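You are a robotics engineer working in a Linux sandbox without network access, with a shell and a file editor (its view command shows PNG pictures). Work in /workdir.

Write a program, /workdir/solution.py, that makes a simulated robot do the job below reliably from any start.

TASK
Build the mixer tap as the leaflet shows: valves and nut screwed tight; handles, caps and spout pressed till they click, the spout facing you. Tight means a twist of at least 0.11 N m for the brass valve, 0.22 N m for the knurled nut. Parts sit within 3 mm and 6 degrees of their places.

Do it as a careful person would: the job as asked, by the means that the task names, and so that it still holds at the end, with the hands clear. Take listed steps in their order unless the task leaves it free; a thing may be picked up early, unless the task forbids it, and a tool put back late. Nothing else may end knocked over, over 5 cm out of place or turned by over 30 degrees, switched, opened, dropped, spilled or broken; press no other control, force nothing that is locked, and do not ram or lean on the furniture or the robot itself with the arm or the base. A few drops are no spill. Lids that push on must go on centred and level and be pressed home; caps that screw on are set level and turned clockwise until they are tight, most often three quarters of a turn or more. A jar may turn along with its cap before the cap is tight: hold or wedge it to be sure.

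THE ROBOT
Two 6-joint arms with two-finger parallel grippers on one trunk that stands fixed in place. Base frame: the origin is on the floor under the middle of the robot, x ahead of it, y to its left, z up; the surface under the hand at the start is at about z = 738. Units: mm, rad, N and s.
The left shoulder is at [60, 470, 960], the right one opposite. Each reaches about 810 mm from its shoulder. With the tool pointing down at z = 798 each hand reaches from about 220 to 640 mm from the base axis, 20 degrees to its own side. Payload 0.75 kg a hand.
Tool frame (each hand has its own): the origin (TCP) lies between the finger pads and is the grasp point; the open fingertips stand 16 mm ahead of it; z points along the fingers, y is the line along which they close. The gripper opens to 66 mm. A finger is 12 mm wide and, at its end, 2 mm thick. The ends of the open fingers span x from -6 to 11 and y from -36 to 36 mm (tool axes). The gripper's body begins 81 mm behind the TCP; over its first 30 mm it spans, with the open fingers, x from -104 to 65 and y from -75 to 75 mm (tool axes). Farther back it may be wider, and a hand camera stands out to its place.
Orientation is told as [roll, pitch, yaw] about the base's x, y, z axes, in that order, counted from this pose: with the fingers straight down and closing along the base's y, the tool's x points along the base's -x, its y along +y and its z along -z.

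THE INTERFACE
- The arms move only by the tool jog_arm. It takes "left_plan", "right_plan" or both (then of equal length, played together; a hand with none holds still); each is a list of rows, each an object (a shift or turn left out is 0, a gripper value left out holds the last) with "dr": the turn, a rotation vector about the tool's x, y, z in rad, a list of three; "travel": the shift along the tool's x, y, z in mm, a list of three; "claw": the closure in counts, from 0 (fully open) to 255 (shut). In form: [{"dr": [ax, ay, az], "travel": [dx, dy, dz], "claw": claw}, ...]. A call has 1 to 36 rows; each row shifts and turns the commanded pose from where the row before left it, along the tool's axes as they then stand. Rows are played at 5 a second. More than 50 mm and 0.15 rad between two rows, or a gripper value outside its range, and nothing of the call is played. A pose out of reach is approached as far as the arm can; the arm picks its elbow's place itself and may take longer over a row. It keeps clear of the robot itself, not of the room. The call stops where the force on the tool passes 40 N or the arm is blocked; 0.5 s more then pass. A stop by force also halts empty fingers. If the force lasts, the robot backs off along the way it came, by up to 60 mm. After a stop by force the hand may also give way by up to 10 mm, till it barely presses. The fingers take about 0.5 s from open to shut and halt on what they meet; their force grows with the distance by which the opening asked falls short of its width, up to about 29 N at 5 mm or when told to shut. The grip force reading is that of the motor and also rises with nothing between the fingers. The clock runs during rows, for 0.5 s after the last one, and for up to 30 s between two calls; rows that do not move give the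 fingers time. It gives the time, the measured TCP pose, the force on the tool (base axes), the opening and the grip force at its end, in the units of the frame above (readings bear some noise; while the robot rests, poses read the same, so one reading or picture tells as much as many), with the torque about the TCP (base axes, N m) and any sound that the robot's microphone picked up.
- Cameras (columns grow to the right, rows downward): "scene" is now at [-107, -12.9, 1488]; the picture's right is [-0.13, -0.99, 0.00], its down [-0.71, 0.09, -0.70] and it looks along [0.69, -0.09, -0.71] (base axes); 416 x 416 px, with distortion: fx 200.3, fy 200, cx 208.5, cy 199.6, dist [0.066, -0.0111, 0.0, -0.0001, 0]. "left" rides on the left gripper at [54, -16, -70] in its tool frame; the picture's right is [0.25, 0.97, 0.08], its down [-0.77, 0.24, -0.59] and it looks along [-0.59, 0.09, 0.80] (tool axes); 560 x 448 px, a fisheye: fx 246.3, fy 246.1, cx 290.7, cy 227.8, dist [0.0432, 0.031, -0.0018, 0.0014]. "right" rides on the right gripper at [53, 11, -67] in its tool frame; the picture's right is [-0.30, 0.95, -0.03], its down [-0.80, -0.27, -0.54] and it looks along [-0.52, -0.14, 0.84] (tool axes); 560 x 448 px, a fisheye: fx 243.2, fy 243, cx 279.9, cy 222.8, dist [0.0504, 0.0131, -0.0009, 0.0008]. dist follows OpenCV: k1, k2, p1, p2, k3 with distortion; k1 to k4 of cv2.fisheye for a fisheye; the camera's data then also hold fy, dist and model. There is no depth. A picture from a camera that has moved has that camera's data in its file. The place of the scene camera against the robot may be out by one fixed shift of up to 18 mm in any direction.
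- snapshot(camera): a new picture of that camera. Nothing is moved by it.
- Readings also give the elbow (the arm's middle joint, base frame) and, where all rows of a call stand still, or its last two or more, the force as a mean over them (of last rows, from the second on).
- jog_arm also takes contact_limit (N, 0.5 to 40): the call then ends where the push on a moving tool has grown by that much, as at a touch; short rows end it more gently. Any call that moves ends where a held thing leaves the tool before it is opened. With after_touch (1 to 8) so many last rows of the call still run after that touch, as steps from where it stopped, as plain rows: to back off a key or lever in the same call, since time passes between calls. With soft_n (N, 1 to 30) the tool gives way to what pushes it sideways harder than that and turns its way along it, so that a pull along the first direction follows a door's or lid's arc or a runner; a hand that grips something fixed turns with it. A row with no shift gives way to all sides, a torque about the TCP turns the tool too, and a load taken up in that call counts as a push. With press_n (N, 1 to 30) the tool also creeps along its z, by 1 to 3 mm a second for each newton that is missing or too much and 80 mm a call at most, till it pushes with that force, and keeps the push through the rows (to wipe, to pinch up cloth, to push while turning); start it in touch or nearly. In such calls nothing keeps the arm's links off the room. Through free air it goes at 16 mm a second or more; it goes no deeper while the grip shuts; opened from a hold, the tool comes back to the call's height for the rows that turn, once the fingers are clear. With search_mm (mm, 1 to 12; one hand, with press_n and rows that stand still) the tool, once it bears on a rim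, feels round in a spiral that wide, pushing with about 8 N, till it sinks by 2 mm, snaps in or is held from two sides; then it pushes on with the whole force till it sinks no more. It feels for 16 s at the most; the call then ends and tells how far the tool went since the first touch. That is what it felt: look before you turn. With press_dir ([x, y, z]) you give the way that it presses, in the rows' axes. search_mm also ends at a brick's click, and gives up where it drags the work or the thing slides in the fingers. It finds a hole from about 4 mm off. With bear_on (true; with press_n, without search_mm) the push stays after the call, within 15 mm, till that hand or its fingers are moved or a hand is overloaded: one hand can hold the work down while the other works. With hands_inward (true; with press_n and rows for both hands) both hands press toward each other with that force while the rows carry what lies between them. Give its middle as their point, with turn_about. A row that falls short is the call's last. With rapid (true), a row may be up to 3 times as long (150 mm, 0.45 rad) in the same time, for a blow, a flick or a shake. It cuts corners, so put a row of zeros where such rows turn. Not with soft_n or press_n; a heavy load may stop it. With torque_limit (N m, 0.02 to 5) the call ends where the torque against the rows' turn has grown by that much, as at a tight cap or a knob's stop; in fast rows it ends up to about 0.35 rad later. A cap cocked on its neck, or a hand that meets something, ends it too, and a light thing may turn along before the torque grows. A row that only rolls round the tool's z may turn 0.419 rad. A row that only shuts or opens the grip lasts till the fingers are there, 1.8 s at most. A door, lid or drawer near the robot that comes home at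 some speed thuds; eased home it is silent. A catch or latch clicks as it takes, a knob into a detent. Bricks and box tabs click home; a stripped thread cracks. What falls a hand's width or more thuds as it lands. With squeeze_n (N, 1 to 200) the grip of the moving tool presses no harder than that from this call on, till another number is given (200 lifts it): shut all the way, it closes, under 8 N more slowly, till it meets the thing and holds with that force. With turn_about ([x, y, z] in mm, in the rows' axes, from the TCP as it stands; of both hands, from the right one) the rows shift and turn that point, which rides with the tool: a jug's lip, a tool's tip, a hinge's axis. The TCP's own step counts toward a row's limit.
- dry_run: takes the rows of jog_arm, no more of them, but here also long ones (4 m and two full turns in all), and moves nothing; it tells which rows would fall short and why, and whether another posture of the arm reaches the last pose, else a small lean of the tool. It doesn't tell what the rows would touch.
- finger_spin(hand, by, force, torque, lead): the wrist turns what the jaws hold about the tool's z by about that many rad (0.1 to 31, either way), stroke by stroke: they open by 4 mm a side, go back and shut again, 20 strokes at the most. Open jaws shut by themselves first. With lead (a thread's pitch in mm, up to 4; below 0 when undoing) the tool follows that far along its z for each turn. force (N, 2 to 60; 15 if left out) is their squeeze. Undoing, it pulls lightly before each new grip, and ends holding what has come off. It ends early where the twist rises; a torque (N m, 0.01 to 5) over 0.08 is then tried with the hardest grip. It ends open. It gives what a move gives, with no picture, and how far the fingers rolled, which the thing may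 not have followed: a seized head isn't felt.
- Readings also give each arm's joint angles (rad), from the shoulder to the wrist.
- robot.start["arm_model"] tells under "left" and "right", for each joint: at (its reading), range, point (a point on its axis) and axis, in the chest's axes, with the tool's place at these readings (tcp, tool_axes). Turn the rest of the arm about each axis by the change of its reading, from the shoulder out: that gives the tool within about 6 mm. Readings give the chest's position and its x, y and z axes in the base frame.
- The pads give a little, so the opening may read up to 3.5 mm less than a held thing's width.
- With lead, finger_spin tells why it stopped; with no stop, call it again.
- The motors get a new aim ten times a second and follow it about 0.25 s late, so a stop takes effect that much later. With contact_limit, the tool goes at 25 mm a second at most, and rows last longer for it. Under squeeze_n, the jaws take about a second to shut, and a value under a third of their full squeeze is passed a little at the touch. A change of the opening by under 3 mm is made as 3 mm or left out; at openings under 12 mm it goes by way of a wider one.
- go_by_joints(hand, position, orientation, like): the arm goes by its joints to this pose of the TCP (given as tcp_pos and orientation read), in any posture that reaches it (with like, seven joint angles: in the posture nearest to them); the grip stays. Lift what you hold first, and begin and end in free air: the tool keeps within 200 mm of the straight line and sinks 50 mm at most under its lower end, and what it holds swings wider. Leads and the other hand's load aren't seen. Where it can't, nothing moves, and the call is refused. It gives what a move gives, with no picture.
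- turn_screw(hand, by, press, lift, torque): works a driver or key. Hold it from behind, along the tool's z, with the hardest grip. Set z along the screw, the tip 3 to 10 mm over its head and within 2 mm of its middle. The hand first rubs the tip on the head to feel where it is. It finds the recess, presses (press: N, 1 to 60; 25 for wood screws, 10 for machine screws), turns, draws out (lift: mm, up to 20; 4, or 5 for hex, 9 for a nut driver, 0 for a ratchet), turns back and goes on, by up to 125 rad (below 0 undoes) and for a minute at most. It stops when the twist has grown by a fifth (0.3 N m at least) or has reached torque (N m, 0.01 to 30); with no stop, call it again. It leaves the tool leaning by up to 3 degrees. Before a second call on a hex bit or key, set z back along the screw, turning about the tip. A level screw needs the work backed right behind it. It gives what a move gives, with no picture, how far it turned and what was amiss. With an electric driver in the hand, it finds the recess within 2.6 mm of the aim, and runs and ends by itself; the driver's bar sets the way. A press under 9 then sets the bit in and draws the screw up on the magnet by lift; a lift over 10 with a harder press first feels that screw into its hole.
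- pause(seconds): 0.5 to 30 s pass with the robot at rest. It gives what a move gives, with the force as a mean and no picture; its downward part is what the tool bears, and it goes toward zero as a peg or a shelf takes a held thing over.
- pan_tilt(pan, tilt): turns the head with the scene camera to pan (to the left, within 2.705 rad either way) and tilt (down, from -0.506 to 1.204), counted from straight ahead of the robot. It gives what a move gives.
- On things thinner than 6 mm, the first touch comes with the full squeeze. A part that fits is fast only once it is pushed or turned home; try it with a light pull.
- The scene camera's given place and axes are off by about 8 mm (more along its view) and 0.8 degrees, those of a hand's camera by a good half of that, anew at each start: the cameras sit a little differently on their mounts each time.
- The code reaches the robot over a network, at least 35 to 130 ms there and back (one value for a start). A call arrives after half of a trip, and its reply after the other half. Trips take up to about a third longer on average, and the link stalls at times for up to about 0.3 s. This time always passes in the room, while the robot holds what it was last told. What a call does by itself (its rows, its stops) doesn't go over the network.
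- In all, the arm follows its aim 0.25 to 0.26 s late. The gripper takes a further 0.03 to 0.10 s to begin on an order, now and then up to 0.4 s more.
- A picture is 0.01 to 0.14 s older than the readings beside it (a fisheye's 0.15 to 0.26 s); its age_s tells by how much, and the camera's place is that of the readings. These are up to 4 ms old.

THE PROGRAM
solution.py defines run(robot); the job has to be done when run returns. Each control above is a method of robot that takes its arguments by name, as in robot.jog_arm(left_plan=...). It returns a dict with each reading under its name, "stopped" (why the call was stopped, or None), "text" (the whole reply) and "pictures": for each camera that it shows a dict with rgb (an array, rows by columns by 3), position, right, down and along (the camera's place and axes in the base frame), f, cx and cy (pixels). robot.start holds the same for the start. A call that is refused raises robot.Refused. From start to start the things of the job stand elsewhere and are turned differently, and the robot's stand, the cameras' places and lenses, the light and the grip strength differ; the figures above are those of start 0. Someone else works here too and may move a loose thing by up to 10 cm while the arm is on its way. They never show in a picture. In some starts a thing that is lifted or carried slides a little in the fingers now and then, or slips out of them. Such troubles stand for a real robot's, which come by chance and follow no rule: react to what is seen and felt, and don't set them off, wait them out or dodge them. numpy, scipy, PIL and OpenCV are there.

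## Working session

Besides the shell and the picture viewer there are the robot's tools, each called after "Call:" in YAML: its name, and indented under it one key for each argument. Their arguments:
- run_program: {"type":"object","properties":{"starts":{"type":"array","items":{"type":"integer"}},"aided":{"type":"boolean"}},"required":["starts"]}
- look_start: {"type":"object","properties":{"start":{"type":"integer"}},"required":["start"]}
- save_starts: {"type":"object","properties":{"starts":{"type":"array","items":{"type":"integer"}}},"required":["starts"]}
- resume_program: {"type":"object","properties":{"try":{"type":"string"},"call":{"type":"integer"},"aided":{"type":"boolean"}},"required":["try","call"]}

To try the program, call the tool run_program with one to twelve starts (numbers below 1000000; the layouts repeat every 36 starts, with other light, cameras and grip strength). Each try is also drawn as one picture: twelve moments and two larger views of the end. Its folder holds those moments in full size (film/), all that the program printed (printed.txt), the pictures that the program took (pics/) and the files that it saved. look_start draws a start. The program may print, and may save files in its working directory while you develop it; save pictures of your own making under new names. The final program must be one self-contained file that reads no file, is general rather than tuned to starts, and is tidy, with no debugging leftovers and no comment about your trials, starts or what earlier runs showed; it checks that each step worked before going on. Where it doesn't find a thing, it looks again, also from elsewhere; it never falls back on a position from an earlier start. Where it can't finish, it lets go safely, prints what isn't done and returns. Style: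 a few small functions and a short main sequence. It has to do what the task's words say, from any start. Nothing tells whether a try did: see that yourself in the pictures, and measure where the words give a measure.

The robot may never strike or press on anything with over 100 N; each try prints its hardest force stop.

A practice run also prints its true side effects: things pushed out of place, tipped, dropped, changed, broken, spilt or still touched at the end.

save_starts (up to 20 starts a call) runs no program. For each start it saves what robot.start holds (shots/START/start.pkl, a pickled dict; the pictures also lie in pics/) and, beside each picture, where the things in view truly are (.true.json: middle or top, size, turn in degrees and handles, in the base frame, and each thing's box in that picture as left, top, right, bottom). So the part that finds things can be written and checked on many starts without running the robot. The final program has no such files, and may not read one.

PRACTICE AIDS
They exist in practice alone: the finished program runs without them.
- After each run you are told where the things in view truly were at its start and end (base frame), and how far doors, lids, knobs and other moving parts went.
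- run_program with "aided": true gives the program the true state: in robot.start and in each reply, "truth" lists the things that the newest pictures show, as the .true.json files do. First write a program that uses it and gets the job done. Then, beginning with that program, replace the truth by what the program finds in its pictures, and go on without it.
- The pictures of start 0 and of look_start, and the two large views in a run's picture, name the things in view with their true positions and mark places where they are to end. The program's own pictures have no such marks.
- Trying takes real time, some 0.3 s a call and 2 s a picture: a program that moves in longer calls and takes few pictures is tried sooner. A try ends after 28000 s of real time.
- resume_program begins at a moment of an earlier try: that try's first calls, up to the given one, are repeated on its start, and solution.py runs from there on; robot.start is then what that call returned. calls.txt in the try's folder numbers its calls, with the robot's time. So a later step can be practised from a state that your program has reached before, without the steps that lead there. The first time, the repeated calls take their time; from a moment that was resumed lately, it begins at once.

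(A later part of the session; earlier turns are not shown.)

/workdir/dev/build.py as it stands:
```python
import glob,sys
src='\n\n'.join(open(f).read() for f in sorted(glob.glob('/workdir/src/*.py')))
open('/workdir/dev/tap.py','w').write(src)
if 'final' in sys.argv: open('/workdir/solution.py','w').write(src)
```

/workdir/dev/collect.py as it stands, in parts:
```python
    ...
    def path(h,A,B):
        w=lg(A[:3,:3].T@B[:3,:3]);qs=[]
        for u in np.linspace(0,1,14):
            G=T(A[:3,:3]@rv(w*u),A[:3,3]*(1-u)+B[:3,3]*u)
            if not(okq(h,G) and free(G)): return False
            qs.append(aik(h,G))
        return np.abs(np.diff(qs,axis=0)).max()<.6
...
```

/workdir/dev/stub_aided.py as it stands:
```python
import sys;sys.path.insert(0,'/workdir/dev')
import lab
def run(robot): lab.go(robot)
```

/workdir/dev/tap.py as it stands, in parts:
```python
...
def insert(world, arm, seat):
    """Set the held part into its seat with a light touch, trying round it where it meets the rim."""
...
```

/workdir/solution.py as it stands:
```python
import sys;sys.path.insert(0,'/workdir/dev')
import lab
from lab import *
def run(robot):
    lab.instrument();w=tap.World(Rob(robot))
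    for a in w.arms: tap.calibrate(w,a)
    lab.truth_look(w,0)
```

```bash
cd /workdir && cat src/f_finding.py src/g1_handling.py
```

```text
# ---------------------------------------------------------------- finding the parts

@dataclass
class Kind:
    """What the hands need to know of one kind of part.

    grips: pairs of a height at which it can be held and its width there. sides: its symmetry.
    entry, rest, level: the height of its foot over the board where it first meets the tap,
    where it comes to rest by itself, and where it is home.
    """
    count: int
    height: float
    grips: tuple
    sides: int
    entry: float
    rest: float
    level: float
    twist: float = 0
    press_width: float = None
    clicks: bool = False


KINDS = {
    "ring": Kind(2, 9, ((6.5, 45.4), (2.5, 45.4)), 24, 61, 50.4, 50.4),
    "valve": Kind(2, 54, ((18.5, 25.4),), 6, 61, 57.4, 51.2, twist=0.25),
    "cover": Kind(2, 28, ((17, 37),), 24, 81, 59.5, 59.5),
    "bush": Kind(1, 28, ((24, 32), (9, 24.8)), 24, 84.6, 76.6, 64.5, press_width=24),
    "nut": Kind(1, 24.5, ((13, 42.6),), 24, 92.5, 77.6, 71.6, twist=0.42),
    "handle": Kind(2, 25, ((20, 24), (8, 24)), 4, 105, 89, 88, press_width=17, clicks=True),
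    "cap": Kind(2, 15, ((11, 20.6), (7, 20.6)), 24, 113, 109.8, 108.8, press_width=5, clicks=True),
    "spout": Kind(1, 187, ((120, 18.2), (70, 18.2)), 1, 96, 69.5, 68.5, clicks=True),
}

# The leaflet's order: each part's kind, its colour and its place along the body.
STEPS = [("ring", "grey", -80), ("ring", "grey", 80), ("valve", "brass", -80), ("valve", "brass", 80),
         ("cover", "grey", -80), ("cover", "grey", 80), ("bush", "grey", 0), ("nut", "grey", 0),
         ("handle", "grey", -80), ("handle", "grey", 80), ("cap", "red", -80), ("cap", "blue", 80),
         ("spout", "chrome", 0)]


def fit_part(world, kind, frame, pivot, views, sigmas, others=Shape()):
    """A fit of a part's turn about the pivot and of its shift, and the pose for its result."""
    size, about = scaled(world.scale), inv(at(*pivot)) @ frame
    cameras = [inv(view.frame) for view in views]

    def placed(x):
        return at(*pivot) @ pose(x) @ about

    outlines = [(view, view.outline(SHAPES[kind], frame @ size, others)) for view in views]
    return Fit(outlines, lambda x: cameras @ (placed(x) @ size), np.zeros(6), spread_of(sigmas)), placed


def middle_of(world, part):
    return apply(part.frame, (0, 0, KINDS[part.kind].height * world.scale / 2))


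def seat_of(world, part):
    """The part's pose on the body if it sits in one of its seats, else None."""
    seen = inv(world.body) @ part.frame
    x, y, z = seen[:3, 3] / world.scale
    for kind, _, place in STEPS:
        if kind == part.kind and np.hypot(x - place, y) < 3.5 and z < KINDS[kind].rest + 4 and seen[2, 2] > np.cos(0.15):
            return flat(place * world.scale, 0, seen[2, 3], yaw_of(seen))
    return None


def refit(world, part, views, sigmas):
    """Bring a part's pose up to date; tells how well it matches."""
    for share in (1, 0.3):
        fit, placed = fit_part(world, part.kind, part.frame, middle_of(world, part), views,
                               np.multiply(sigmas, share), world.solids(part))
        fit = fit.search(3000, 3, 1.5)
        part.frame = placed(fit.x)
    return fit.support


def refit_hold(world, arm, views, hold):
    """See how the held part sits in the fingers, given how it sat; tells how well it matches."""
    views = [View(view.lens) for view in views]
    for view in views:
        view.frame = arm.mount
        view.cover = join(FINGER_SOLID.moved(frame @ at(dx, 0, 0.5))
                          for frame in finger_frames(arm.width) for dx in (-1, 1))

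    def match(frame, *rounds):
        for sigmas in rounds:
            fit, placed = fit_part(world, arm.held.kind, frame, PINCH, views, sigmas)
            fit = fit.search(3000, 3, 1.5, (4, 2))
            frame = placed(fit.x)
        return fit.support, frame

    fine, wide = (0.012, 0.015, 0.02, 1, 0.5, 1), (0.02, 0.1, 0.1, 4, 0.5, 4)
    support, arm.hold = match(hold, fine, fine)
    slid = max((match(at(*PINCH) @ ry(swing) @ inv(at(*PINCH)) @ hold, wide, fine)
                for swing in (np.arange(-3, 4) * 0.2 if support < 0.45 else [0])), key=lambda pair: pair[0])
    if slid[0] > max(0.35, support + 0.07):
        support, arm.hold = slid
    return support


def calibrate(arm):
    """Bring an arm home, and find its camera's true seat."""
    arm.anchor()
    for turn in (0, 0.5, -0.5):
        arm.move(arm.home @ rz(turn), 35)
        views, widths = [], []
        for width in (20, 50, WIDEST):
            arm.open(width)
            views.append(arm.view())
            widths.append(arm.width)
        mount, support = fit_mount(views, widths, arm.mount)
        if support > 0.65:
            arm.mount = mount
            return
    raise Failed(f"the {arm.side} camera does not show its fingers")


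def viewpoint(world, arm, target, distance, yaw):
    """A free pose from which the hand's camera sees the target, turned by about this yaw."""
    obstacles, points = world.obstacles(), world.load_points(arm)
    ahead = np.arctan2(*(target - arm.shoulder)[1::-1])
    choices = product((0, 30, 60, 100, 150), (0, 0.25, 0.5, 0.75), np.arange(-4, 5) * 0.4)
    for more, lean, turn in sorted(choices, key=lambda c: c[0] / 60 + 2 * c[1] + abs(c[2])):
        tool = (at(*target) @ rz(ahead) @ ry(-lean) @ rz(yaw + turn - ahead) @ DOWN
                @ at(distance / 8 - 35, 0, -distance - more))
        if arm.reaches(tool) and obstacles.distance(apply(tool, points)).min() > 25 and world.route(arm, tool).plain():
            return tool
    return None


def survey(world, attempt):
    """Pictures of the whole board from both hands, from other places at each attempt."""
    places = [(90, 0, 0), (70, -170, 0), (230, -170, 0), (400, -170, 0), (380, -90, -1.6), (340, 50, -1.6),
              (330, 110, 0), (110, 110, 0), *((x, -50, 1.6) for x in range(20, 501, 120))]
    stands, views = [], []
    for arm, (x, y, yaw) in product(world.arms, places + np.sin(2.4 * attempt) * np.array((40, 20, 0.5))):
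        tool = viewpoint(world, arm, apply(world.board, (-arm.sign * x, y, 0)), 150, -arm.sign * yaw)
        if tool is not None:
            world.travel(arm, tool)
            stands.append((world.look(arm, wide=True), copy(arm)))
    world.read_labels([view for view, _ in stands if view.located])
    for view, board in [(view, world.board) for view, arm in stands if world.locate(arm, view, not view.located)]:
        drift = world.board @ inv(board)
        view.frame, view.cover = drift @ view.frame, view.cover.moved(drift)
        views.append(view)
    return views
# ---------------------------------------------------------------- picking and placing

PINCH = (2.5, 0, 11)


@dataclass
class Carry:
    """A way to bring a part to a frame; grip is the tool's pose in the part's frame."""
    cost: float
    part: Part
    arm: Arm
    grip: np.ndarray
    width: float
    frame: np.ndarray


def pinching(frame, turn=0, lean=0):
    """The tool's pose with its fingertips on both sides of the frame's origin."""
    return frame @ rz(turn) @ ry(lean) @ DOWN @ inv(at(*PINCH))


def grips_of(world, part):
    """The (grip, width, cost) in which a part can be held, but for its symmetry."""
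    kind, shape, found = KINDS[part.kind], world.shape(part.kind, np.eye(4)), []
    turns = {"valve": [pi / 6], "handle": [pi / 4], "spout": np.radians(np.arange(0, 360, 10))}.get(part.kind, [0])
    places = [(world.at(0, 0, height) @ rz(turn), width, 4 * rank + 6 * (1 + np.sin(turn)) * (part.kind == "spout"))
              for rank, (height, width) in enumerate(kind.grips) for turn in turns]
    if part.kind == "handle":
        places.append((world.at(0, 0, 14.3), 56, 5))
    elif abs(part.frame[2, 2]) < 0.5 and kind.height < WIDEST:
        places += [(world.at(0, 0, kind.height / 2) @ rx(tilt), kind.height, 4) for tilt in (-pi / 2, pi / 2)]
    for place, width, cost in places:
        points = hand_points(width * world.scale)
        margin = np.where(np.arange(len(points)) < len(GRIPPER_POINTS), 5, -1)
        for lean in np.radians(np.arange(-170, 181, 10) if place[2, 2] > 0.5 else np.arange(0, 60, 10)):
            grip = pinching(place, 0, lean)
            if (shape.distance(apply(grip, points), 6) > margin).all():
                found.append((grip, width * world.scale, cost))
    return found


def strain(arm, tools):
    """How awkward each pose is for an arm; infinite where it is out of reach."""
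    _, _, elbow, forearm, wrist, roll = np.moveaxis(arm.inverse(tools), -1, 0)
    steep = -tools[..., 2, 2]
    cost = (12 * (1 - steep) + 0.1 * roll ** 2 + 0.2 * forearm ** 2 + 8 * (0.95 - elbow).clip(0)
            + 6 * (0.55 - wrist).clip(0) + 10 * (np.abs(roll - arm.bias[5]) - 2.8).clip(0))
    return np.where((steep > 0.45) & arm.reaches(tools) & arm.reaches(at(0, 0, 35) @ tools), cost, np.inf)


def crowding(arm, tool, width, obstacles):
    """How tight the room is for the hand to come, open this wide, and lift; infinite where there is none."""
    points = hand_points(width)
    margin = np.r_[(-points[:, 2] / 14).clip(0, 6), np.full(len(FOREARM_POINTS), 8)]
    for place in (tool, tool @ at(0, 0, -45), at(0, 0, 35) @ tool, at(0, 0, 5) @ tool):
        room = (arm.gaps(arm.inverse(place), points, obstacles, 14) - margin).min()
        if room < 0:
            return np.inf
    return max(0, 5 - room) ** 2 / 4


def easiest(arm, frame, sides, grip, width, obstacles):
    """The least cost of a grip among a part's symmetric poses, and the turn to that pose."""
    turns = np.array([rz(2 * pi * i / sides) for i in range(sides)])
    tools = frame @ turns @ grip
    strains, best = strain(arm, tools), (np.inf, None)
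    for i in np.argsort(strains):
        if strains[i] < best[0] - 0.2:
            cost = strains[i] + crowding(arm, tools[i], width + 10, obstacles)
            best = (cost, turns[i]) if cost < best[0] else best
    return best


def pickups(world, part, frame, grips):
    """The carries that can begin with the part lying at this frame."""
    obstacles, found = world.obstacles(part), []
    for arm, (grip, width, extra) in product(world.arms, grips):
        cost, turn = easiest(arm, frame, KINDS[part.kind].sides, grip, width, obstacles)
        if cost < np.inf:
            found.append(Carry(cost + extra, part, arm, turn @ grip, width, frame))
    return found


def beginnings(world, part):
    """The carries that can begin now."""
    held = [Carry(0, part, arm, inv(arm.hold), arm.width, None) for arm in world.arms if arm.held is part]
    return held or pickups(world, part, part.frame, grips_of(world, part))


def best_carry(world, part, starts, frames):
    """The cheapest of these carries that can end at one of the frames."""
    obstacles, best = world.obstacles(part), Carry(np.inf, part, None, None, 0, None)
    for start, frame in product(sorted(starts, key=lambda carry: carry.cost), frames):
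        if start.cost < best.cost:
            cost, turn = easiest(start.arm, at(0, 0, 1) @ frame, KINDS[part.kind].sides, start.grip,
                                 start.width, obstacles)
            if start.cost + 1.5 * cost < best.cost:
                best = replace(start, cost=start.cost + 1.5 * cost, frame=frame @ turn)
    return best


def lying(world, kind):
    """A part's pose when it lies on its side, with its middle over the origin."""
    tilt, lift = {"bush": (1.41, 14.5), "valve": (pi / 2, 11)}.get(kind, (pi / 2, KINDS[kind].grips[0][1] / 2))
    return world.at(0, 0, lift) @ rx(tilt) @ world.at(0, 0, -KINDS[kind].height / 2) @ rz(pi / 2 * (kind == "spout"))


def free_spots(world, part, keep_out):
    """Places on the board with room round them, the roomiest first."""
    points = apply(world.board @ scaled(world.scale), lattice(range(-340, 301, 10), range(-115, 116, 10), [7]))
    room = (Shape(solids=world.solids(part).solids[1:]) + keep_out).distance(points, 70)
    spots = []
    while room.max() > 36 and len(spots) < 14:
        spots.append(points[room.argmax()])
        room[norm(points - spots[-1], axis=1) < 60] = 0
    return [at(*spot) @ world.at(0, 0, -7) for spot in spots]


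def best_relay(world, part, seats, keep_out=Shape()):
    """The carry to a free spot from which the part is easiest to bring to one of the seats."""
    upright = [] if part.kind in ("valve", "spout") else [np.eye(4)]
    sideways = [rz(i * pi / 4) @ lying(world, part.kind) for i in range(8)]
    rests = upright if upright and part.frame[2, 2] > 0.7 else upright + sideways
    starts, grips, best = beginnings(world, part), grips_of(world, part), (np.inf, None)
    for spot, rest in product(free_spots(world, part, keep_out), rests):
        first = best_carry(world, part, starts, [spot @ rest])
        if first.cost < best[0]:
            again = pickups(world, part, first.frame, grips)
            stranded = 100 - 30 * rest[2, 2] + abs(spot[1, 3]) / 5 if again else np.inf
            cost = first.cost + min(stranded, best_carry(world, part, again, seats).cost)
            best = (cost, first) if cost < best[0] else best
    if best[1] is None:
        raise Failed(f"the {part.kind} can't be taken where it lies")
    return best[1]


def approach(world, arm, part, grip, width):
    """Bring the open fingers round a part, looking again on the way."""
    obstacles = world.obstacles(part)
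    openings = [opening for opening in (WIDEST, width + 20, width + 10) if opening <= WIDEST]
    arm.open(min(openings, key=lambda opening: round(min(99, crowding(arm, part.frame @ grip, opening, obstacles)))))
    world.travel(arm, part.frame @ grip @ at(0, 0, -80 if part.kind == "spout" else -50))
    turn = 0.001 if KINDS[part.kind].sides == 24 and abs(part.frame[2, 2]) > 0.8 else 0.1
    for share in (1, 0.4):
        if refit(world, part, [world.look(arm)], np.multiply((0.02, 0.02, turn, 5, 5, 0.5), share)) < 0.38:
            raise Failed(f"the {part.kind} is not where it was")
        arm.settle(part.frame @ grip @ at(0, 0, -35), part.frame @ grip @ at(0, 0, -22), 3 * share)
    arm.move(part.frame @ grip, 4)
    if norm((arm.tool - part.frame @ grip)[:3, 3]) > 1.5:
        arm.settle(part.frame @ grip @ at(0, 0, -15), part.frame @ grip, 1.2)


def pick(world, carry):
    arm, part = carry.arm, carry.part
    if arm.held is part:
        return
    approach(world, arm, part, carry.grip, carry.width)
    arm.shut()
    if not -4.5 < arm.width - carry.width < 1.5:
        raise Failed(f"the fingers missed the {part.kind}")
    aside = apply(inv(arm.tool) @ part.frame @ carry.grip, PINCH)[1]
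    arm.held, arm.hold = part, at(0, -aside, 0) @ inv(arm.tool) @ part.frame
    part.seat, part.fast = None, False
    arm.move(at(0, 0, 40) @ arm.tool, 6)


def watch(world, arm, *moves):
    """Look at the held part and at the tap: from where the hand is, and after each of these moves."""
    hold, views = arm.hold, []
    for move in (None, *moves):
        if move:
            move()
        views.append(world.look(arm))
        if not views[-1].located:
            raise Failed("the tap is not where it was")
        if arm.width < 3 or refit_hold(world, arm, views, hold) < 0.3:
            raise Failed(f"the {arm.held.kind} has slipped")


def lower(arm, goal, start, end):
    """Let the held part down gently along goal(height); tells the height at which it stops."""
    def height():
        return apply(arm.tool, arm.hold[:3, 3])[2] - apply(goal(0), arm.hold[:3, 3])[2]

    arm.run_in(goal(start + 14), goal(start - 2), push=0)
    stalls = 0
    while stalls < 2 and height() > end - 2.5:
        before = height()
        arm.move(goal(before - (6 if before > end + 8 and not stalls else 2.5)), 2, push=1 + 2 * stalls)
        stalls = stalls + 1 if height() > before - 0.8 else 0
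    return height()


def release(world, arm):
    part, arm.held = arm.held, None
    part.frame = arm.tool @ arm.hold
    arm.relax()
    arm.open(arm.width + 12)
    arm.move(arm.tool @ at(0, 0, -80 if part.kind == "spout" else -40))


def put_down(world, carry):
    arm = carry.arm

    def goal(height):
        return at(0, 0, height) @ carry.frame @ inv(arm.hold)

    pick(world, carry)
    world.travel(arm, goal(35))
    refit_hold(world, arm, [world.look(arm)], arm.hold)
    lower(arm, goal, 3, 0)
    release(world, arm)
    carry.part.frame = carry.frame
```

```bash
cd /workdir && cat src/g2_search.py src/h_body.py; cat dev/sum.py dev/lg.sh dev/ed.py dev/see.py
```

```text
# ---------------------------------------------------------------- searching for loose parts

TINTS = {"wood": (0.03, -0.03), "grey": (-0.15, 0.3), "brass": (0.12, -0.55),
         "red": (0.9, 0.2), "blue": (-0.5, 0.9)}
SURE, LIKELY = 0.44, 0.31


def tint_maps(world, view):
    """For each colour, the pixels that have it. Colours are told against the board's wood."""
    def chroma(colours):
        return np.log((colours[..., ::2] + 5) / (colours[..., 1:2] + 5))

    wood = apply(world.board, lattice(range(-340, 341, 20), range(-130, 131, 20), [0]))
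    wood = np.median(view.values(view.image, wood)[view.shows(wood, world.solids())], 0)
    nearest = np.argmin([norm(chroma(view.image) - chroma(wood) - tint, axis=2) for tint in TINTS.values()], 0)
    return {colour: (nearest == i).astype("f4") for i, colour in enumerate(TINTS)}


def grounded(world, points):
    """The places on the table, the board or the body that lie under these points."""
    points, fixed = np.array(points), world.solids(*world.parts)
    points[:, 2] = world.board[2, 3] - 12 * world.scale
    for level in world.board[2, 3] + np.multiply((0, 8, 24.3, 48.7), world.scale):
        points[fixed.distance(points * (1, 1, 0) + (0, 0, level - 1), 1) < 0, 2] = level
    return points


def sites(world, views, colour):
    """The places round which the pictures are richest in bent edges and in this colour."""
    points = apply(between(world.board, world.table, 0.5), lattice(range(-600, 601, 5), range(-260, 221, 5), [0]))
    points, logs, shown = grounded(world, points), [], []
    for view in views:
        field = view.edge_map(1.0)
        total, straight, tint = (cv2.GaussianBlur(image, (0, 0), 13)
                                 for image in (norm(field, axis=2), field, view.tints[colour]))
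        rich = (0.01 + total - norm(straight, axis=2)) * (0.01 + tint).clip(0, 0.25)
        logs.append(np.log(1e-6 + view.values(rich, points + (0, 0, 14))))
        shown.append(view.shows(points + (0, 0, 14), world.solids()))
    seen = np.sum(shown, 0)
    score = np.exp(np.sum(logs, 0, where=np.array(shown)) / seen.clip(1)) * (seen > 2)
    score[points[:, 2] > world.board[2, 3] + 15] *= 0.15
    for _ in range(30):
        site = points[score.argmax()]
        score -= 1.2 * score.max() * np.exp(-0.5 * (norm((points - site)[:, :2], axis=1) / 18) ** 2)
        yield site


def upended(world, kind):
    return world.at(0, 0, KINDS[kind].height) @ rx(pi)


def rests(world, kind, site):
    """The poses in which a part may lie there: any side up, on each level nearby or across a step."""
    x, y, z = (grounded(world, site + around(16, 18)) - site).round(1).T
    planes = [at(0, 0, level) for level in {0, *z}]
    for tilt in (0.3, 0.5, 0.7) if np.ptp(z) > 9 else ():
        edge = np.array([y @ z, -x @ z, 1e-6])
        planes.append(pose([*edge * tilt / norm(edge), 0, 0, z.min() + 17 * tilt]))
    upright = np.eye(4), upended(world, kind)
    poses = [rz(i * pi / 6) @ way for i in range(max(1, 12 // KINDS[kind].sides)) for way in upright]
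    poses += [rz(i * pi / 6) @ lying(world, kind) for i in range(0 if kind == "ring" else 12)]
    return [at(*site) @ plane @ way for plane, way in product(planes, poses)]


def clearest(world, views, point):
    """The six views that show this place best."""
    spots, solids = point + around(8, 16), world.solids()
    worth = [view.shows(spots, solids).mean() ** 2 / norm(view.eye - point) for view in views]
    return [views[i] for i in np.argsort(worth)[:-7:-1]]


def merit(world, views, part):
    """Fit a supposed part closely; tells how well its edges, its colour and its way of lying agree."""
    solids, views = world.solids(), clearest(world, views, middle_of(world, part))
    for share in (1, 1, 0.4):
        fit, placed = fit_part(world, part.kind, part.frame, middle_of(world, part), views,
                               np.multiply((0.1, 0.1, 0.15, 3, 3, 2), share), solids)
        fit = fit.thinned().search(500, 1, 1.0, (3, 2))
        part.frame = placed(fit.x)
        if fit.support < 0.28:
            return 0
    inner = part.frame @ world.at(0, 0, KINDS[part.kind].height / 10) @ scaled(0.8 * world.scale)
    tinted = sum(view.values(view.tints[part.colour], apply(inner, edges[:, 0])).sum()
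                 for view, edges in fit.outlines if len(edges))
    found = np.concatenate(fit.found)
    if tinted < len(found) / 2 or solids.distance(world.shape(part.kind, part.frame).edges[:, 0]).min() < -7:
        return 0
    on_body = middle_of(world, part)[2] > world.board[2, 3] + 29
    return found.sum() / (len(found) + 50 * (part.colour == "grey")) + 0.02 * part.frame[2, 2] - 0.07 * on_body


def matches(world, views, kind, colour, frames):
    """The best matches near any of these frames, each with its merit."""
    parts, scores = [Part(kind, colour, frame) for frame in frames], []
    near = clearest(world, views, middle_of(world, parts[0]))[:4]
    for part in parts:
        fit, placed = fit_part(world, kind, part.frame, middle_of(world, part), near, (0.01, 0.01, 0.15, 10, 10, 0.1))
        draws, agreement = fit.thinned().guesses(2000 if kind == "valve" else 600, 1.5)
        part.frame = placed(draws[0])
        scores.append(agreement[0])
    found = [(merit(world, views, parts[i]), parts[i]) for i in np.argsort(scores)[-3:]]
    reverse = Part(kind, colour, max(found, key=lambda match: match[0])[1].frame @ upended(world, kind))
    return found + [(merit(world, views, reverse), reverse)]


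def missing(world, colour):
    """The kinds of this colour of which a part has yet to be found."""
    lack = Counter(step[:2] for step in STEPS) - Counter((part.kind, part.colour) for part in world.parts)
    return [kind for kind, its in lack if its == colour]


def accept(world, found, least):
    """Take the best of these matches for missing parts, each in a place of its own."""
    for worth, part in sorted(found, key=lambda match: -match[0]):
        free = world.solids("board", "body").distance(middle_of(world, part)[None]) > 3
        if worth > least and free and part.kind in missing(world, part.colour):
            part.seat = seat_of(world, part)
            world.parts.append(part)
    return found


def find_parts(world, views):
    """Search the pictures for all parts that are neither held nor on the tap: first where they were."""
    former = [part for part in world.standing() if part.seat is None]
    world.parts = [part for part in world.parts if part not in former]
    if missing(world, "chrome"):
        find_spout(world, views, [part.frame for part in former if part.kind == "spout"])
    found = accept(world, [(merit(world, views, part), part) for part in former if part.kind != "spout"], SURE)
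    for colour in TINTS:
        for site in sites(world, views, colour):
            if not missing(world, colour):
                break
            found += accept(world, [match for kind in missing(world, colour)
                                    for match in matches(world, views, kind, colour, rests(world, kind, site))], SURE)
    accept(world, found, LIKELY)
    return found


def find_spout(world, views, former):
    """The spout stands in its holder or on the tap, turned any way, or else it lies somewhere."""
    def match(frames, sigmas, count):
        guesses = []
        for frame in frames:
            middle = apply(frame, (0, -30, 110))
            fit, placed = fit_part(world, "spout", frame, middle, clearest(world, views, middle)[:4], sigmas)
            draws, agreement = fit.guesses(count, 2.0)
            guesses.append((agreement[0], Part("spout", "chrome", placed(draws[0]))))
        best = [part for _, part in sorted(guesses, key=lambda guess: -guess[0])[:6]]
        return [(refit(world, part, clearest(world, views, middle_of(world, part)), (0.03, 0.03, 0.05, 3, 3, 3)), part)
                for part in best]

    turns = [rz(i * pi / 12) for i in range(24)]
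    stands = world.board @ world.at(*HOLDER), world.body @ world.at(0, 0, KINDS["spout"].rest)
    found = match(former + [stand @ turn for stand, turn in product(stands, turns)], (0.04, 0.04, 0.08, 4, 4, 1), 2000)
    accept(world, found, SURE)
    if missing(world, "chrome"):
        spots = apply(world.board, lattice(range(-440, 441, 80), range(-160, 161, 80), [0]))
        found += match([at(*spot) @ turn @ lying(world, "spout") @ side
                        for spot, turn, side in product(spots, turns, turns[::12])], (0.06, 0.06, 0.08, 28, 28, 6), 3000)
        accept(world, found, LIKELY)


def look_round(world, attempt=0):
    """Find the board, the body and all loose parts afresh."""
    views = survey(world, attempt) if world.parts else []
    if len(views) < 20:
        world.park()
        world.overview(attempt)
        views = survey(world, attempt)
    if len(views) < 13:
        raise Failed("the board and the body are not in sight")
    for view in views:
        view.tints = tint_maps(world, view)
    find_parts(world, views)
# ---------------------------------------------------------------- bringing the work within reach

def take_hold(world, arm, tool, opening):
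    """Bring the open fingers round something on the board; tool() tells where by the latest picture."""
    arm.open(opening)
    world.travel(arm, tool() @ at(0, 0, -75))
    if not world.look(arm).located:
        raise Failed("the board is not where it was")
    arm.settle(tool() @ at(0, 0, -45), tool() @ at(0, 0, -28), 2)
    arm.move(tool(), 5)


def let_go(world, arms):
    for arm in arms:
        arm.relax()
    for arm in arms:
        arm.open(arm.width + 14)
        arm.move(arm.tool @ at(0, 0, -75))
        arm.anchor()
        arm.open()
        arm.busy = False
    if not any([world.look(arm, wide=True).located for arm in arms]):
        raise Failed("the board is not where it was")


def best_grip(arm, frames, grips, width, obstacles):
    """The cost and the best of these grips on something that is to go through the frames."""
    tools = np.array([frame @ grips for frame in frames])
    costs, best = strain(arm, tools).max(0), (np.inf, None)
    for i in np.argsort(costs):
        if costs[i] < best[0] - 0.2 and np.abs(np.diff(arm.inverse(tools[:, i]), axis=0)).max() < 2:
            cost = (costs[i] + crowding(arm, tools[0, i], width, obstacles)
                    + max(crowding(arm, tool, width, Shape()) for tool in tools[::-4, i]))
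            best = (cost, grips[i]) if cost < best[0] else best
    return best


def set_aside(world, part, body, keep_out):
    seats = [body @ seat for kind, _, x in STEPS if kind == part.kind for seat in seats_of(world, kind, x)]
    put_down(world, best_relay(world, part, seats, keep_out))


def swing_spout(world):
    """Where a part lies under the spout's outlet, swing the spout outward in its holder."""
    arm, spout = world.arms[1], world.loose("spout", "chrome")[0]
    outlet = apply(spout.frame @ scaled(world.scale), (0, -96, 105))
    if all(norm((middle_of(world, part) - outlet)[:2]) > 75 for part in world.standing(spout) if part.kind != "cap"):
        return
    foot, angle = at(*spout.frame[:3, 3]), wrap(pi / 2 - yaw_of(inv(world.board) @ spout.frame))
    turns = np.array([inv(spout.frame) @ foot @ rz(a) @ inv(foot) @ spout.frame for a in np.linspace(0, angle, 20)])
    grips = np.array([pinching(world.at(0, -48, 175), turn) for turn in (-pi / 2, pi / 2)])
    cost, grip = best_grip(arm, spout.frame @ turns, grips, WIDEST, world.obstacles(spout))
    if cost < np.inf:
        take_hold(world, arm, lambda: spout.frame @ grip, WIDEST)
        arm.open(26)
        arm.follow(arm.inverse(spout.frame @ turns @ grip), push=0)
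        spout.frame = spout.frame @ turns[-1]
        let_go(world, [arm])
        if refit(world, spout, [world.look(arm)], (0.02, 0.02, 0.15, 3, 3, 0.5)) < 0.35:
            raise Failed("the spout did not swing")


def slide_board(world, goal):
    """Slide the board over the table, each hand holding one of its pegs."""
    frames = [between(world.board, goal, u) for u in np.linspace(0, 1, 21)]
    for part in world.standing():
        points = world.shape(part.kind, part.frame).edges[:, 0]
        if points[:, 2].min() < goal[2, 3] - 4 and min(world.shape("board", f).distance(points).min() for f in frames) < 15:
            set_aside(world, part, world.body, Shape())
    for arm in world.arms:
        options = []
        for x, y, width in ((270, -95, 38), (190, 0, 45)):
            grips = np.array([pinching(world.at(-arm.sign * x, y, 9), i * pi / 12, lean)
                              for i in range(24) for lean in np.radians(np.arange(-40, 41, 10))])
            options.append((*best_grip(arm, frames, grips, width, world.obstacles()), width))
        cost, grip, width = min(options, key=lambda option: option[0])
        if cost == np.inf:
            raise Failed("no peg of the board is free")
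        take_hold(world, arm, lambda: world.board @ grip, width)
        arm.busy = True
    for arm in world.arms:
        arm.shut()
    holds = [inv(world.board) @ arm.tool for arm in world.arms]
    frames = [between(world.board, goal, u) for u in np.linspace(0, 1, 21)]
    reply = world.robot.jog_arm(**{f"{arm.side}_plan": arm.rows_along(arm.inverse(frames @ hold), 0)
                                   for arm, hold in zip(world.arms, holds)})
    for arm in world.arms:
        arm.read(reply)
    (a, b), (c, d) = [hold[:3, 3] for hold in holds], [arm.tool[:3, 3] for arm in world.arms]
    yaw = np.arctan2(*(d - c)[1::-1]) - np.arctan2(*(b - a)[1::-1])
    board = at(*(c + d) / 2) @ rz(yaw) @ at(*(a + b) / -2)
    world.shifted(board, board @ inv(world.board) @ world.body)
    let_go(world, world.arms)


def reach_to(world, points):
    """How far each point is from each shoulder, seen from above."""
    return np.array([norm((points - arm.shoulder)[..., :2], axis=-1) for arm in world.arms])


def bring_near(world, to_lift):
    """Slide the board to where one hand can lift the body, or to where both can work on it."""
    def flaw(board):
        reach = reach_to(world, apply(board @ inv(world.board) @ world.body, [(-80, 0, 0), (0, 0, 0), (80, 0, 0)]))
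        front = apply(board @ scaled(world.scale), [(-390, -150, 0), (390, -150, 0)])[:, 0].min()
        cost = max(0, 225 - front) / 3 + norm((board - world.board)[:2, 3]) / 100
        if to_lift:
            return cost + max(0, reach[:, 1].min() - 425) / 18
        return cost + max(0, reach.min(0).max() - 540) / 8 + (reach[:, 1] - 610).clip(0).sum() / 35

    best = min((world.berth @ at(x, y, 0) for x in range(-160, 201, 10) for y in range(-100, 1, 10)), key=flaw)
    if flaw(world.board) > flaw(best) + 1.5:
        slide_board(world, best)


def plan_turn(world, angle):
    """The poses through which the body is carried to turn it, and the loose parts in its way."""
    def gaps(frames, things):
        middles, radii = map(np.array, zip(*things))
        local = np.einsum("fij,tj->fti", inv(frames), np.c_[middles, np.ones(len(middles))])[..., :2]
        return norm((np.abs(local) - np.multiply((130, 55), world.scale)).clip(0), axis=2).min(0) - radii

    loose = [part for part in world.standing() if part.seat is None]
    parts = [(middle_of(world, part), 28 if part.kind in ("handle", "valve") else 22) for part in loose]
    pegs = [piece[1:] for piece in world.shape("board", world.board).solids[1:]]
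    room, near = (np.minimum(9, gaps([world.body], things) - 1) for things in (pegs, parts))
    even, best = np.linspace(0, 1, 33), (np.inf, None, None)
    early, late = (3 * even).clip(0, 1), (1.5 * even - 0.5).clip(0, 1)
    orders = (early, late), (even, even), (1 - early[::-1], 1 - late[::-1])
    for x, y, (shifts, turns) in product(range(-30, 31, 10), range(-70, 71, 10), orders):
        way = apply(world.board, (x, y, 0)) - world.body[:3, 3]
        frames = np.array([at(*way * s) @ world.body @ rz(angle * t) for s, t in zip(shifts, turns)])
        clear, struck = gaps(frames, pegs), gaps(frames, parts) < near
        before, after = reach_to(world, frames[[0, -1], :3, 3]).min(0)
        cost = (2.5 * struck.sum() + 3 * (room - clear).clip(0).sum() + max(0, 18 - clear.min()) / 6 + norm(way) / 50
                + max(0, before - after) / 30 + max(0, after - 480) / 15 + max(0, 335 - frames[-1, 0, 3]) / 5)
        if cost < best[0]:
            best = cost, frames, [part for part, hit in zip(loose, struck) if hit]
    return best[1:]


def carry_body(world, frames):
    """Take the body by its middle, ease its weight and slide it through these poses while the grip lasts."""
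    grips = np.array([pinching(world.at(0, 0, 33), turn, lean) for turn in (0, pi) for lean in (0, -0.2, 0.2)])
    cost, grip, arm = min(((*best_grip(arm, frames, grips, WIDEST, world.obstacles()), arm) for arm in world.arms),
                          key=lambda option: option[0] + norm(frames[0, :3, 3] - option[2].shoulder) / 20)
    if cost == np.inf:
        raise Failed("the body is out of reach")
    moves = inv(world.body) @ frames
    take_hold(world, arm, lambda: world.body @ grip, WIDEST)
    arm.shut()
    start, width, grip = arm.tool, arm.width, inv(world.body) @ arm.tool
    legs = np.array_split(world.body @ moves @ grip, 11)
    rise, pried = 0, 0
    arm.move(at(0, 0, 7) @ start, push=-12)
    for leg in legs + [legs[-1][-1:]] * 2:
        if arm.stopped or abs(pried) > 0.25 or (rise > 12 and abs(arm.twist) > 0.3):
            break
        arm.follow(arm.inverse(at(0, 0, min(rise + 8, 14)) @ leg @ rz(pried + arm.twist / 16)), push=-12)
        rise, pried = (arm.tool - start)[2, 3], np.copysign(arm.width - width, arm.twist) / 20
    arm.move(at(0, 0, -rise) @ arm.tool, 2, push=-6 * (not arm.stopped))
    world.shifted(world.board, arm.tool @ rz(-pried) @ inv(grip))
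    let_go(world, [arm])


def face_front(world):
    """Turn the body till its labels face the robot, and bring it to where both hands can work on it."""
    for _ in range(10):
        angle = wrap(-pi / 2 - yaw_of(world.body) + yaw_of(world.board) - yaw_of(world.berth))
        bring_near(world, to_lift=abs(angle) > 0.14)
        if abs(angle) <= 0.14:
            return
        frames, in_way = plan_turn(world, np.clip(angle, -2.4, 2.4))
        if in_way:
            set_aside(world, in_way[0], frames[-1], join(world.shape("body", frame) for frame in frames[::2]))
        else:
            carry_body(world, frames)
    raise Failed("the body does not come round")


def put_back(world):
    """Slide the board back to where it lay."""
    for _ in range(3):
        if norm((world.board - world.berth)[:2, 3]) < 20:
            return
        slide_board(world, world.berth)
    raise Failed("the board does not go back")
import sys,re,glob
for run in sys.argv[1:]:
    L=open(run+'/out.txt').read().split('\n');print('#####',run.split('/')[-1],'grip',next((l.split()[3] for l in L if '   shut' in l),''));line='';last='';tw=0
    def flush():
        global line
        if line: print(line)
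        line=''
    for i,l in enumerate(L):
        t=l.split()
        if len(t)<2: continue
        if t[1]=='==': line+=f' |{t[0]}{t[2]}'
        elif t[1]=='pick': line+=f' {t[2][0].upper()}'+(f'{t[6]}/{t[7]}' if int(t[6])+int(t[7])>20 else '')
        elif t[1]=='relay': line+=' relay'
        elif t[1]=='lower': line+='.'
        elif t[1]=='roll': tw=t[5]
        elif t[1]=='refit': last=l
        elif t[1]=='push': line+=f' push{t[2][0]}'+re.search(r'(-?\d+)\.\d* *\]',l)[1]
        elif t[1]=='level':
            m=re.search(r'T\[(.*)\] y(\S+) t(\S+)',last);line+=f' lv{float(t[2]):.0f}'+(f' tw{tw}' if tw else '');tw=0
            if m and re.search('handle|spout',last): line+=f' y{(int(m[2])+45)%90-45}t{m[3]}'
        elif t[1]=='slid': line+=' slid'
        elif t[1]=='turn': line+=f' turn{float(t[2]):.0f}'
        elif t[1]=='winding': line+=' wind'
        elif t[1]=='locate': line+='?'
        elif t[1] in('!!','found') or t[1]=='END' or (t[1]=='>>' and not re.search('snap$|torque grew',l)):
            flush();print('  ',l[:150])
            if 'CRASH' in l: print('\n'.join(L[i+1:][-9:]))
    flush()
#!/bin/sh
# lg run from to
awk -v a=$2 -v b=$3 '{n=substr($1,2)+0; if(n>=a&&n<=b) print}' /workdir/runs/$1/out.txt | sed 's/   */ /g' | cut -c1-${4:-170}
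def sub(f,a,b,n=1):
    p=f if '/' in f else __import__('glob').glob(f'/workdir/src/{f}*.py')[0];s=open(p).read()
    assert s.count(a)==n,(f,a[:70],s.count(a));open(p,'w').write(s.replace(a,b))
def func(f,name,new):
    """replace a whole function / method"""
    import re
    p=__import__('glob').glob(f'/workdir/src/{f}*.py')[0];s=open(p).read()
    m=re.search(r'^( *)def '+name+r'\(.*?\n(?=\n*(?:^ {0,%d}\S|\Z))'%(len(new)-len(new.lstrip(' '))),s,re.S|re.M);assert m,name
    open(p,'w').write(s[:m.start()]+new.rstrip('\n')+'\n'+s[m.end():])
import json,glob,pickle
from tap import *;from plot import grid,panel
np.set_printoptions(precision=2,suppress=True,linewidth=190)
def pic(run,call):
    """picture taken at (or last before) this call"""
    calls=[l.split() for l in open(f'{run}/calls.txt') if l[0].isdigit()];later=sum(int(c[0])>call and c[-1]=='snapshot' for c in calls)
    F=sorted(glob.glob(f'{run}/pics/*.png'),key=lambda f:int(f.split('/')[-1].split('_')[0]));f=F[-1-later]
    p=json.load(open(f[:-3]+'json'));p['rgb']=cv2.imread(f)[...,::-1].copy();p['file']=f;return p
def crop(v,target,half=40,n=400,pts=(),up=(0,0,1)):
    d=np.array(target)-v.eye;L=norm(d);z=d/L;x=np.cross(z,up);x/=norm(x);y=np.cross(z,x)
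    g=(np.arange(n)+.5)/n*2*half-half;Q=np.array(target)+g[None,:,None]*x+g[:,None,None]*y
    im=sample(v.lens['rgb'],v.project(apply(inv(v.frame),Q)),cv2.INTER_CUBIC)[...,::-1]
    im=np.clip(im*(225/np.percentile(v.lens['rgb'],97)),0,255).astype('u1').copy()
    for k,Pt in enumerate(pts):
        u=np.reshape(Pt,(-1,3))-v.eye;u=u/(u@z)[:,None]*L
        for a in (np.c_[u@x,u@y]+half)/(2*half)*n-.5:
            if np.abs(a).max()<3000: cv2.circle(im,tuple(np.round(a*4).astype(int)),4,[(0,255,0),(0,0,255),(255,0,255),(255,255,0)][k%4],-1,cv2.LINE_AA,2)
    return im
def label(im,t): cv2.putText(im,str(t),(3,13),0,.42,(0,0,0),3);cv2.putText(im,str(t),(3,13),0,.42,(0,255,255),1,cv2.LINE_AA);return im
def dots(w,v,kind,F,others=Shape()):
    M=F@scaled(w.scale);return apply(M,v.outline(SHAPES[kind],M,others)[:,0])
def state(run,tag):
    n,w=pickle.load(open(f'{run}/state_{tag}.pkl','rb'));p=pic(run,n);v=View(p);a=[a for a in w.arms if a.side in p['file'][-12:]][0];v.frame=a.tool@a.mount;return w,a,v
def top(w,title='',k=.5):
    im=np.full((300,560,3),255,'u1');c=w.board[:2,3];Q=lambda p:(int(280-(p[1]-c[1])*k),int(160-(p[0]-c[0])*k))
    poly=lambda F,pts,col:cv2.polylines(im,[np.array([Q(p) for p in apply(F@scaled(w.scale),[(*a,0) for a in pts])])],True,col,1)
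    for a in w.arms:
        for r in (555,600): cv2.circle(im,Q(a.shoulder),int(r*k),(220,220,255),1)
    poly(w.board,oblong(0,0,390,150),(100,160,200));poly(w.body,oblong(0,0,130,55),(0,0,0));poly(w.body,oblong(-80,-42,25,9),(0,0,255));poly(w.board,oblong(0,187,350,2),(180,180,180))
    for _,m,r in w.shape('board',w.board).solids[1:]: cv2.circle(im,Q(m),int(r*k),(100,160,200),1)
    for p in w.standing():
        if p.seat is None:
            for e in w.shape(p.kind,p.frame).edges[::3,0]: im[np.clip(Q(e)[1],0,299),np.clip(Q(e)[0],0,559)]=(0,120,0)
            cv2.putText(im,p.kind[:2],Q(p.frame[:3,3]+[25,15,0]),0,.35,(200,0,0),1)
    for a in w.arms:
        for e in apply(a.tool,w.load_points(a)): cv2.circle(im,Q(e),0,(200,0,200),1)
    cv2.rectangle(im,(0,0),(559,299),(0,0,0));cv2.putText(im,title,(3,13),0,.42,(0,0,0),1);return im
def load_survey(f):
    n,w,V,parts,seen=pickle.load(open(f,'rb'));views=[]
    for l,F,c in V:
        v=View(l);v.frame=F;v.cover=c;views.append(v)
    w.berth=w.board if getattr(w,"berth",None) is None else w.berth
    for p in w.parts+(parts or []): p.colour='chrome' if p.kind=='spout' else getattr(p,'colour',None) or {'valve':'brass','cap':'red' if getattr(p,'red',0) else 'blue'}.get(p.kind,'grey')
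    return w,views,parts,seen
```

```bash
cd /workdir && python dev/build.py && cp dev/stub_aided.py solution.py && python -c "
import sys;sys.path.insert(0,'dev');import lab" && df -h /workdir | tail -1 && du -sh runs
```

```text
/dev/vda        252G  4.5G   77G   6% /
2.5G	runs
```

Call:
run_program:
  starts: [110,116,124,137]
  aided: true

```text
start 110: the program ran to its end; ended at 15 s after 16 calls; force stops 0; side effects: none; picture: runs/031_start110/film.png
truly, at the start (base frame, mm): tap body middle [493.0, -51.0, 783.0], turned -140.0 degrees; trim ring middle [384.0, 101.0, 755.0], turned -85.0 degrees; valve cover middle [382.0, 239.0, 757.0], turned 40.0 degrees; trim ring middle [416.0, -251.0, 755.0], turned -85.0 degrees; valve cover middle [365.0, -398.0, 752.0], turned -120.0 degrees; nylon bush middle [463.0, 242.0, 757.0], turned 159.0 degrees; brass valve middle [504.0, 79.0, 754.0], turned -126.0 degrees; cross handle middle [424.0, 329.0, 744.0], turned 13.0 degrees; red cap middle [377.0, 175.0, 758.0], turned -85.0 degrees; brass valve middle [449.0, -214.0, 754.0], turned -157.0 degrees; cross handle middle [579.0, -301.0, 755.0], turned 101.0 degrees; blue cap middle [422.0, -325.0, 758.0], turned 6.0 degrees; knurled nut middle [544.0, 155.0, 755.0], turned -61.0 degrees; curved spout middle [488.0, -389.0, 831.0], turned -85.0 degrees; tap parts board middle [488.0, -67.0, 752.0], turned -85.0 degrees
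truly, at the end (base frame, mm): tap body middle [493.0, -51.0, 783.0], turned -140.0 degrees; trim ring middle [384.0, 101.0, 755.0], turned -85.0 degrees; valve cover middle [382.0, 239.0, 757.0], turned 40.0 degrees; trim ring middle [416.0, -251.0, 755.0], turned -85.0 degrees; valve cover middle [365.0, -398.0, 752.0], turned -120.0 degrees; nylon bush middle [463.0, 242.0, 757.0], turned 159.0 degrees; brass valve middle [504.0, 79.0, 754.0], turned -126.0 degrees; cross handle middle [424.0, 329.0, 744.0], turned 13.0 degrees; red cap middle [377.0, 175.0, 758.0], turned -85.0 degrees; brass valve middle [449.0, -214.0, 754.0], turned -157.0 degrees; cross handle middle [579.0, -301.0, 755.0], turned 101.0 degrees; knurled nut middle [544.0, 155.0, 755.0], turned -61.0 degrees; curved spout middle [488.0, -389.0, 831.0], turned -85.0 degrees

start 116: the program ran to its end; ended at 15 s after 16 calls; force stops 0; side effects: none; picture: runs/031_start116/film.png
truly, at the start (base frame, mm): tap body middle [463.0, -92.0, 785.0], turned -87.0 degrees; trim ring middle [373.0, 75.0, 756.0], turned -91.0 degrees; valve cover middle [567.0, -94.0, 758.0], turned -30.0 degrees; trim ring middle [369.0, -290.0, 756.0], turned -91.0 degrees; valve cover middle [410.0, 234.0, 758.0], turned 41.0 degrees; nylon bush middle [354.0, 229.0, 758.0], turned 106.0 degrees; brass valve middle [584.0, -172.0, 755.0], turned -2.0 degrees; cross handle middle [426.0, -336.0, 756.0], turned 64.0 degrees; red cap middle [374.0, 152.0, 759.0], turned -91.0 degrees; brass valve middle [307.0, -445.0, 746.0], turned 76.0 degrees; cross handle middle [521.0, -331.0, 756.0], turned -126.0 degrees; blue cap middle [368.0, -367.0, 759.0], turned -91.0 degrees; knurled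 nut middle [490.0, 127.0, 756.0], turned -111.0 degrees; curved spout middle [429.0, -440.0, 834.0], turned -91.0 degrees; tap parts board middle [462.0, -109.0, 753.0], turned -91.0 degrees
truly, at the end (base frame, mm): tap body middle [463.0, -92.0, 785.0], turned -87.0 degrees; trim ring middle [373.0, 75.0, 756.0], turned -91.0 degrees; valve cover middle [567.0, -94.0, 758.0], turned -30.0 degrees; trim ring middle [369.0, -290.0, 756.0], turned -91.0 degrees; valve cover middle [410.0, 234.0, 758.0], turned 41.0 degrees; nylon bush middle [354.0, 229.0, 758.0], turned 106.0 degrees; brass valve middle [584.0, -172.0, 755.0], turned -2.0 degrees; cross handle middle [426.0, -336.0, 756.0], turned 64.0 degrees; red cap middle [374.0, 152.0, 759.0], turned -91.0 degrees; brass valve middle [307.0, -445.0, 746.0], turned 76.0 degrees; cross handle middle [521.0, -331.0, 756.0], turned -126.0 degrees; blue cap middle [368.0, -367.0, 759.0], turned -91.0 degrees; knurled nut middle [490.0, 127.0, 756.0], turned -111.0 degrees; curved spout middle [429.0, -440.0, 834.0], turned -91.0 degrees; blue tray middle [527.0, 670.0, 752.0], turned -95.0 degrees

start 124: the program ran to its end; ended at 16 s after 16 calls; force stops 0; side effects: none; picture: runs/031_start124/film.png
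truly, at the start (base frame, mm): tap body middle [401.0, -129.0, 790.0], turned 180.0 degrees; trim ring middle [349.0, 47.0, 761.0], turned -96.0 degrees; valve cover middle [468.0, -20.0, 762.0], turned 19.0 degrees; trim ring middle [308.0, -320.0, 761.0], turned -96.0 degrees; valve cover middle [402.0, -260.0, 762.0], turned -173.0 degrees; nylon bush middle [543.0, 275.0, 751.0], turned -36.0 degrees; brass valve middle [549.0, -49.0, 759.0], turned 91.0 degrees; cross handle middle [485.0, 140.0, 761.0], turned -167.0 degrees; red cap middle [357.0, 125.0, 763.0], turned 94.0 degrees; brass valve middle [519.0, -411.0, 759.0], turned -16.0 degrees; cross handle middle [466.0, -447.0, 761.0], turned -131.0 degrees; blue cap middle [300.0, -398.0, 763.0], turned -96.0 degrees; knurled nut middle [443.0, 255.0, 749.0], turned 32.0 degrees; curved spout middle [354.0, -477.0, 840.0], turned -96.0 degrees; tap parts board middle [420.0, -147.0, 757.0], turned -96.0 degrees; tap leaflet middle [736.0, -170.0, 870.0], turned -101.0 degrees
truly, at the end (base frame, mm): tap body middle [401.0, -129.0, 790.0], turned 180.0 degrees; trim ring middle [349.0, 47.0, 761.0], turned -96.0 degrees; valve cover middle [468.0, -20.0, 762.0], turned 19.0 degrees; trim ring middle [308.0, -320.0, 761.0], turned -96.0 degrees; valve cover middle [402.0, -260.0, 762.0], turned -173.0 degrees; nylon bush middle [543.0, 275.0, 751.0], turned -36.0 degrees; brass valve middle [549.0, -49.0, 759.0], turned 91.0 degrees; cross handle middle [485.0, 140.0, 761.0], turned -167.0 degrees; red cap middle [357.0, 125.0, 763.0], turned 94.0 degrees; brass valve middle [519.0, -411.0, 759.0], turned -16.0 degrees; cross handle middle [466.0, -447.0, 761.0], turned -131.0 degrees; blue cap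 middle [300.0, -398.0, 763.0], turned -96.0 degrees; knurled nut middle [443.0, 255.0, 749.0], turned 32.0 degrees; curved spout middle [354.0, -477.0, 840.0], turned -96.0 degrees; blue tray middle [549.0, 613.0, 758.0], turned -102.0 degrees

start 137: the program ran to its end; ended at 15 s after 16 calls; force stops 0; side effects: none; picture: runs/031_start137/film.png
truly, at the start (base frame, mm): tap body middle [401.0, -27.0, 788.0], turned -101.0 degrees; trim ring middle [399.0, 159.0, 759.0], turned -92.0 degrees; valve cover middle [601.0, 5.0, 761.0], turned -154.0 degrees; trim ring middle [386.0, -206.0, 759.0], turned -92.0 degrees; valve cover middle [545.0, -275.0, 761.0], turned 0.0 degrees; nylon bush middle [424.0, 266.0, 761.0], turned 70.0 degrees; brass valve middle [502.0, 190.0, 758.0], turned 20.0 degrees; cross handle middle [565.0, 252.0, 759.0], turned -101.0 degrees; red cap middle [402.0, 236.0, 762.0], turned -132.0 degrees; brass valve middle [342.0, -342.0, 758.0], turned -54.0 degrees; cross handle middle [609.0, -143.0, 759.0], turned -53.0 degrees; blue cap middle [383.0, -283.0, 762.0], turned -92.0 degrees; knurled nut middle [531.0, 339.0, 759.0], turned -96.0 degrees; curved spout middle [442.0, -357.0, 837.0], turned -92.0 degrees; tap parts board middle [484.0, -27.0, 756.0], turned -92.0 degrees
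truly, at the end (base frame, mm): tap body middle [401.0, -27.0, 788.0], turned -101.0 degrees; trim ring middle [399.0, 159.0, 759.0], turned -92.0 degrees; valve cover middle [601.0, 5.0, 761.0], turned -154.0 degrees; trim ring middle [386.0, -206.0, 759.0], turned -92.0 degrees; valve cover middle [545.0, -275.0, 761.0], turned 0.0 degrees; nylon bush middle [424.0, 266.0, 761.0], turned 70.0 degrees; brass valve middle [502.0, 190.0, 758.0], turned 20.0 degrees; cross handle middle [565.0, 252.0, 759.0], turned -101.0 degrees; red cap middle [402.0, 236.0, 762.0], turned -132.0 degrees; brass valve middle [342.0, -342.0, 758.0], turned -54.0 degrees; cross handle middle [609.0, -143.0, 759.0], turned -53.0 degrees; blue cap middle [383.0, -283.0, 762.0], turned -92.0 degrees; knurled nut middle [531.0, 339.0, 759.0], turned -96.0 degrees; curved spout middle [442.0, -357.0, 837.0], turned -92.0 degrees
```

```bash
cd /workdir && cat runs/031_start110/out.txt
```

```text
[8] calibrate 0.93
[16] calibrate 0.9
[16] !! CRASH Traceback (most recent call last):
  File "/workdir/dev/lab.py", line 101, in go
    if state is None: return tap.run(Rob(robot))
                             ~~~~~~~^^^^^^^^^^^^
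  File "/workdir/dev/tap.py", line 1852, in run
    if tried(world, prepare):
       ~~~~~^^^^^^^^^^^^^^^^
  File "/workdir/dev/tap.py", line 1819, in tried
    job(world, *details)
    ~~~^^^^^^^^^^^^^^^^^
  File "/workdir/dev/tap.py", line 1843, in prepare
    if tried(world, look_round, attempt) and len(world.parts) == len(STEPS):
       ~~~~~^^^^^^^^^^^^^^^^^^^^^^^^^^^^
  File "/workdir/dev/tap.py", line 1819, in tried
    job(world, *details)
    ~~~^^^^^^^^^^^^^^^^^
  File "/workdir/dev/tap.py", line 1422, in look_round
    world.park()
    ~~~~~~~~~~^^
  File "/workdir/dev/tap.py", line 890, in park
    self.travel(arm, arm.home)
    ~~~~~~~~~~~^^^^^^^^^^^^^^^
  File "/workdir/dev/tap.py", line 885, in travel
    route = self.route(arm, goal)
  File "/workdir/dev/tap.py", line 878, in route
    return Route(arm, self.load_points(arm), self.obstacles(), goal)
                                             ~~~~~~~~~~~~~~^^
  File "/workdir/dev/tap.py", line 778, in obstacles
    return join([self.solids(*but), (TABLE + LEAFLET).moved(self.table), *spouts])
                 ~~~~~~~~~~~^^^^^^
  File "/workdir/dev/tap.py", line 774, in solids
    return Shape(solids=[piece for thing in things for piece in self.shape(*thing).solids])
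                                                                ~~~~~~~~~~^^^^^^^^
  File "/workdir/dev/tap.py", line 758, in shape
    return SHAPES[kind].moved(frame @ scaled(self.scale))
           ~~~~~~~~~~~~~~~~~~^^^^^^^^^^^^^^^^^^^^^^^^^^^^
  File "/workdir/dev/tap.py", line 95, in moved
    scale, back = norm(frame[:3, 0]), inv(frame)
                                      ~~~^^^^^^^
    ainv = _umath_linalg.inv(a, signature=signature)
    raise LinAlgError("Singular matrix")
numpy.linalg.LinAlgError: Singular matrix

[16] END t 15.3 cpu 1.02
```

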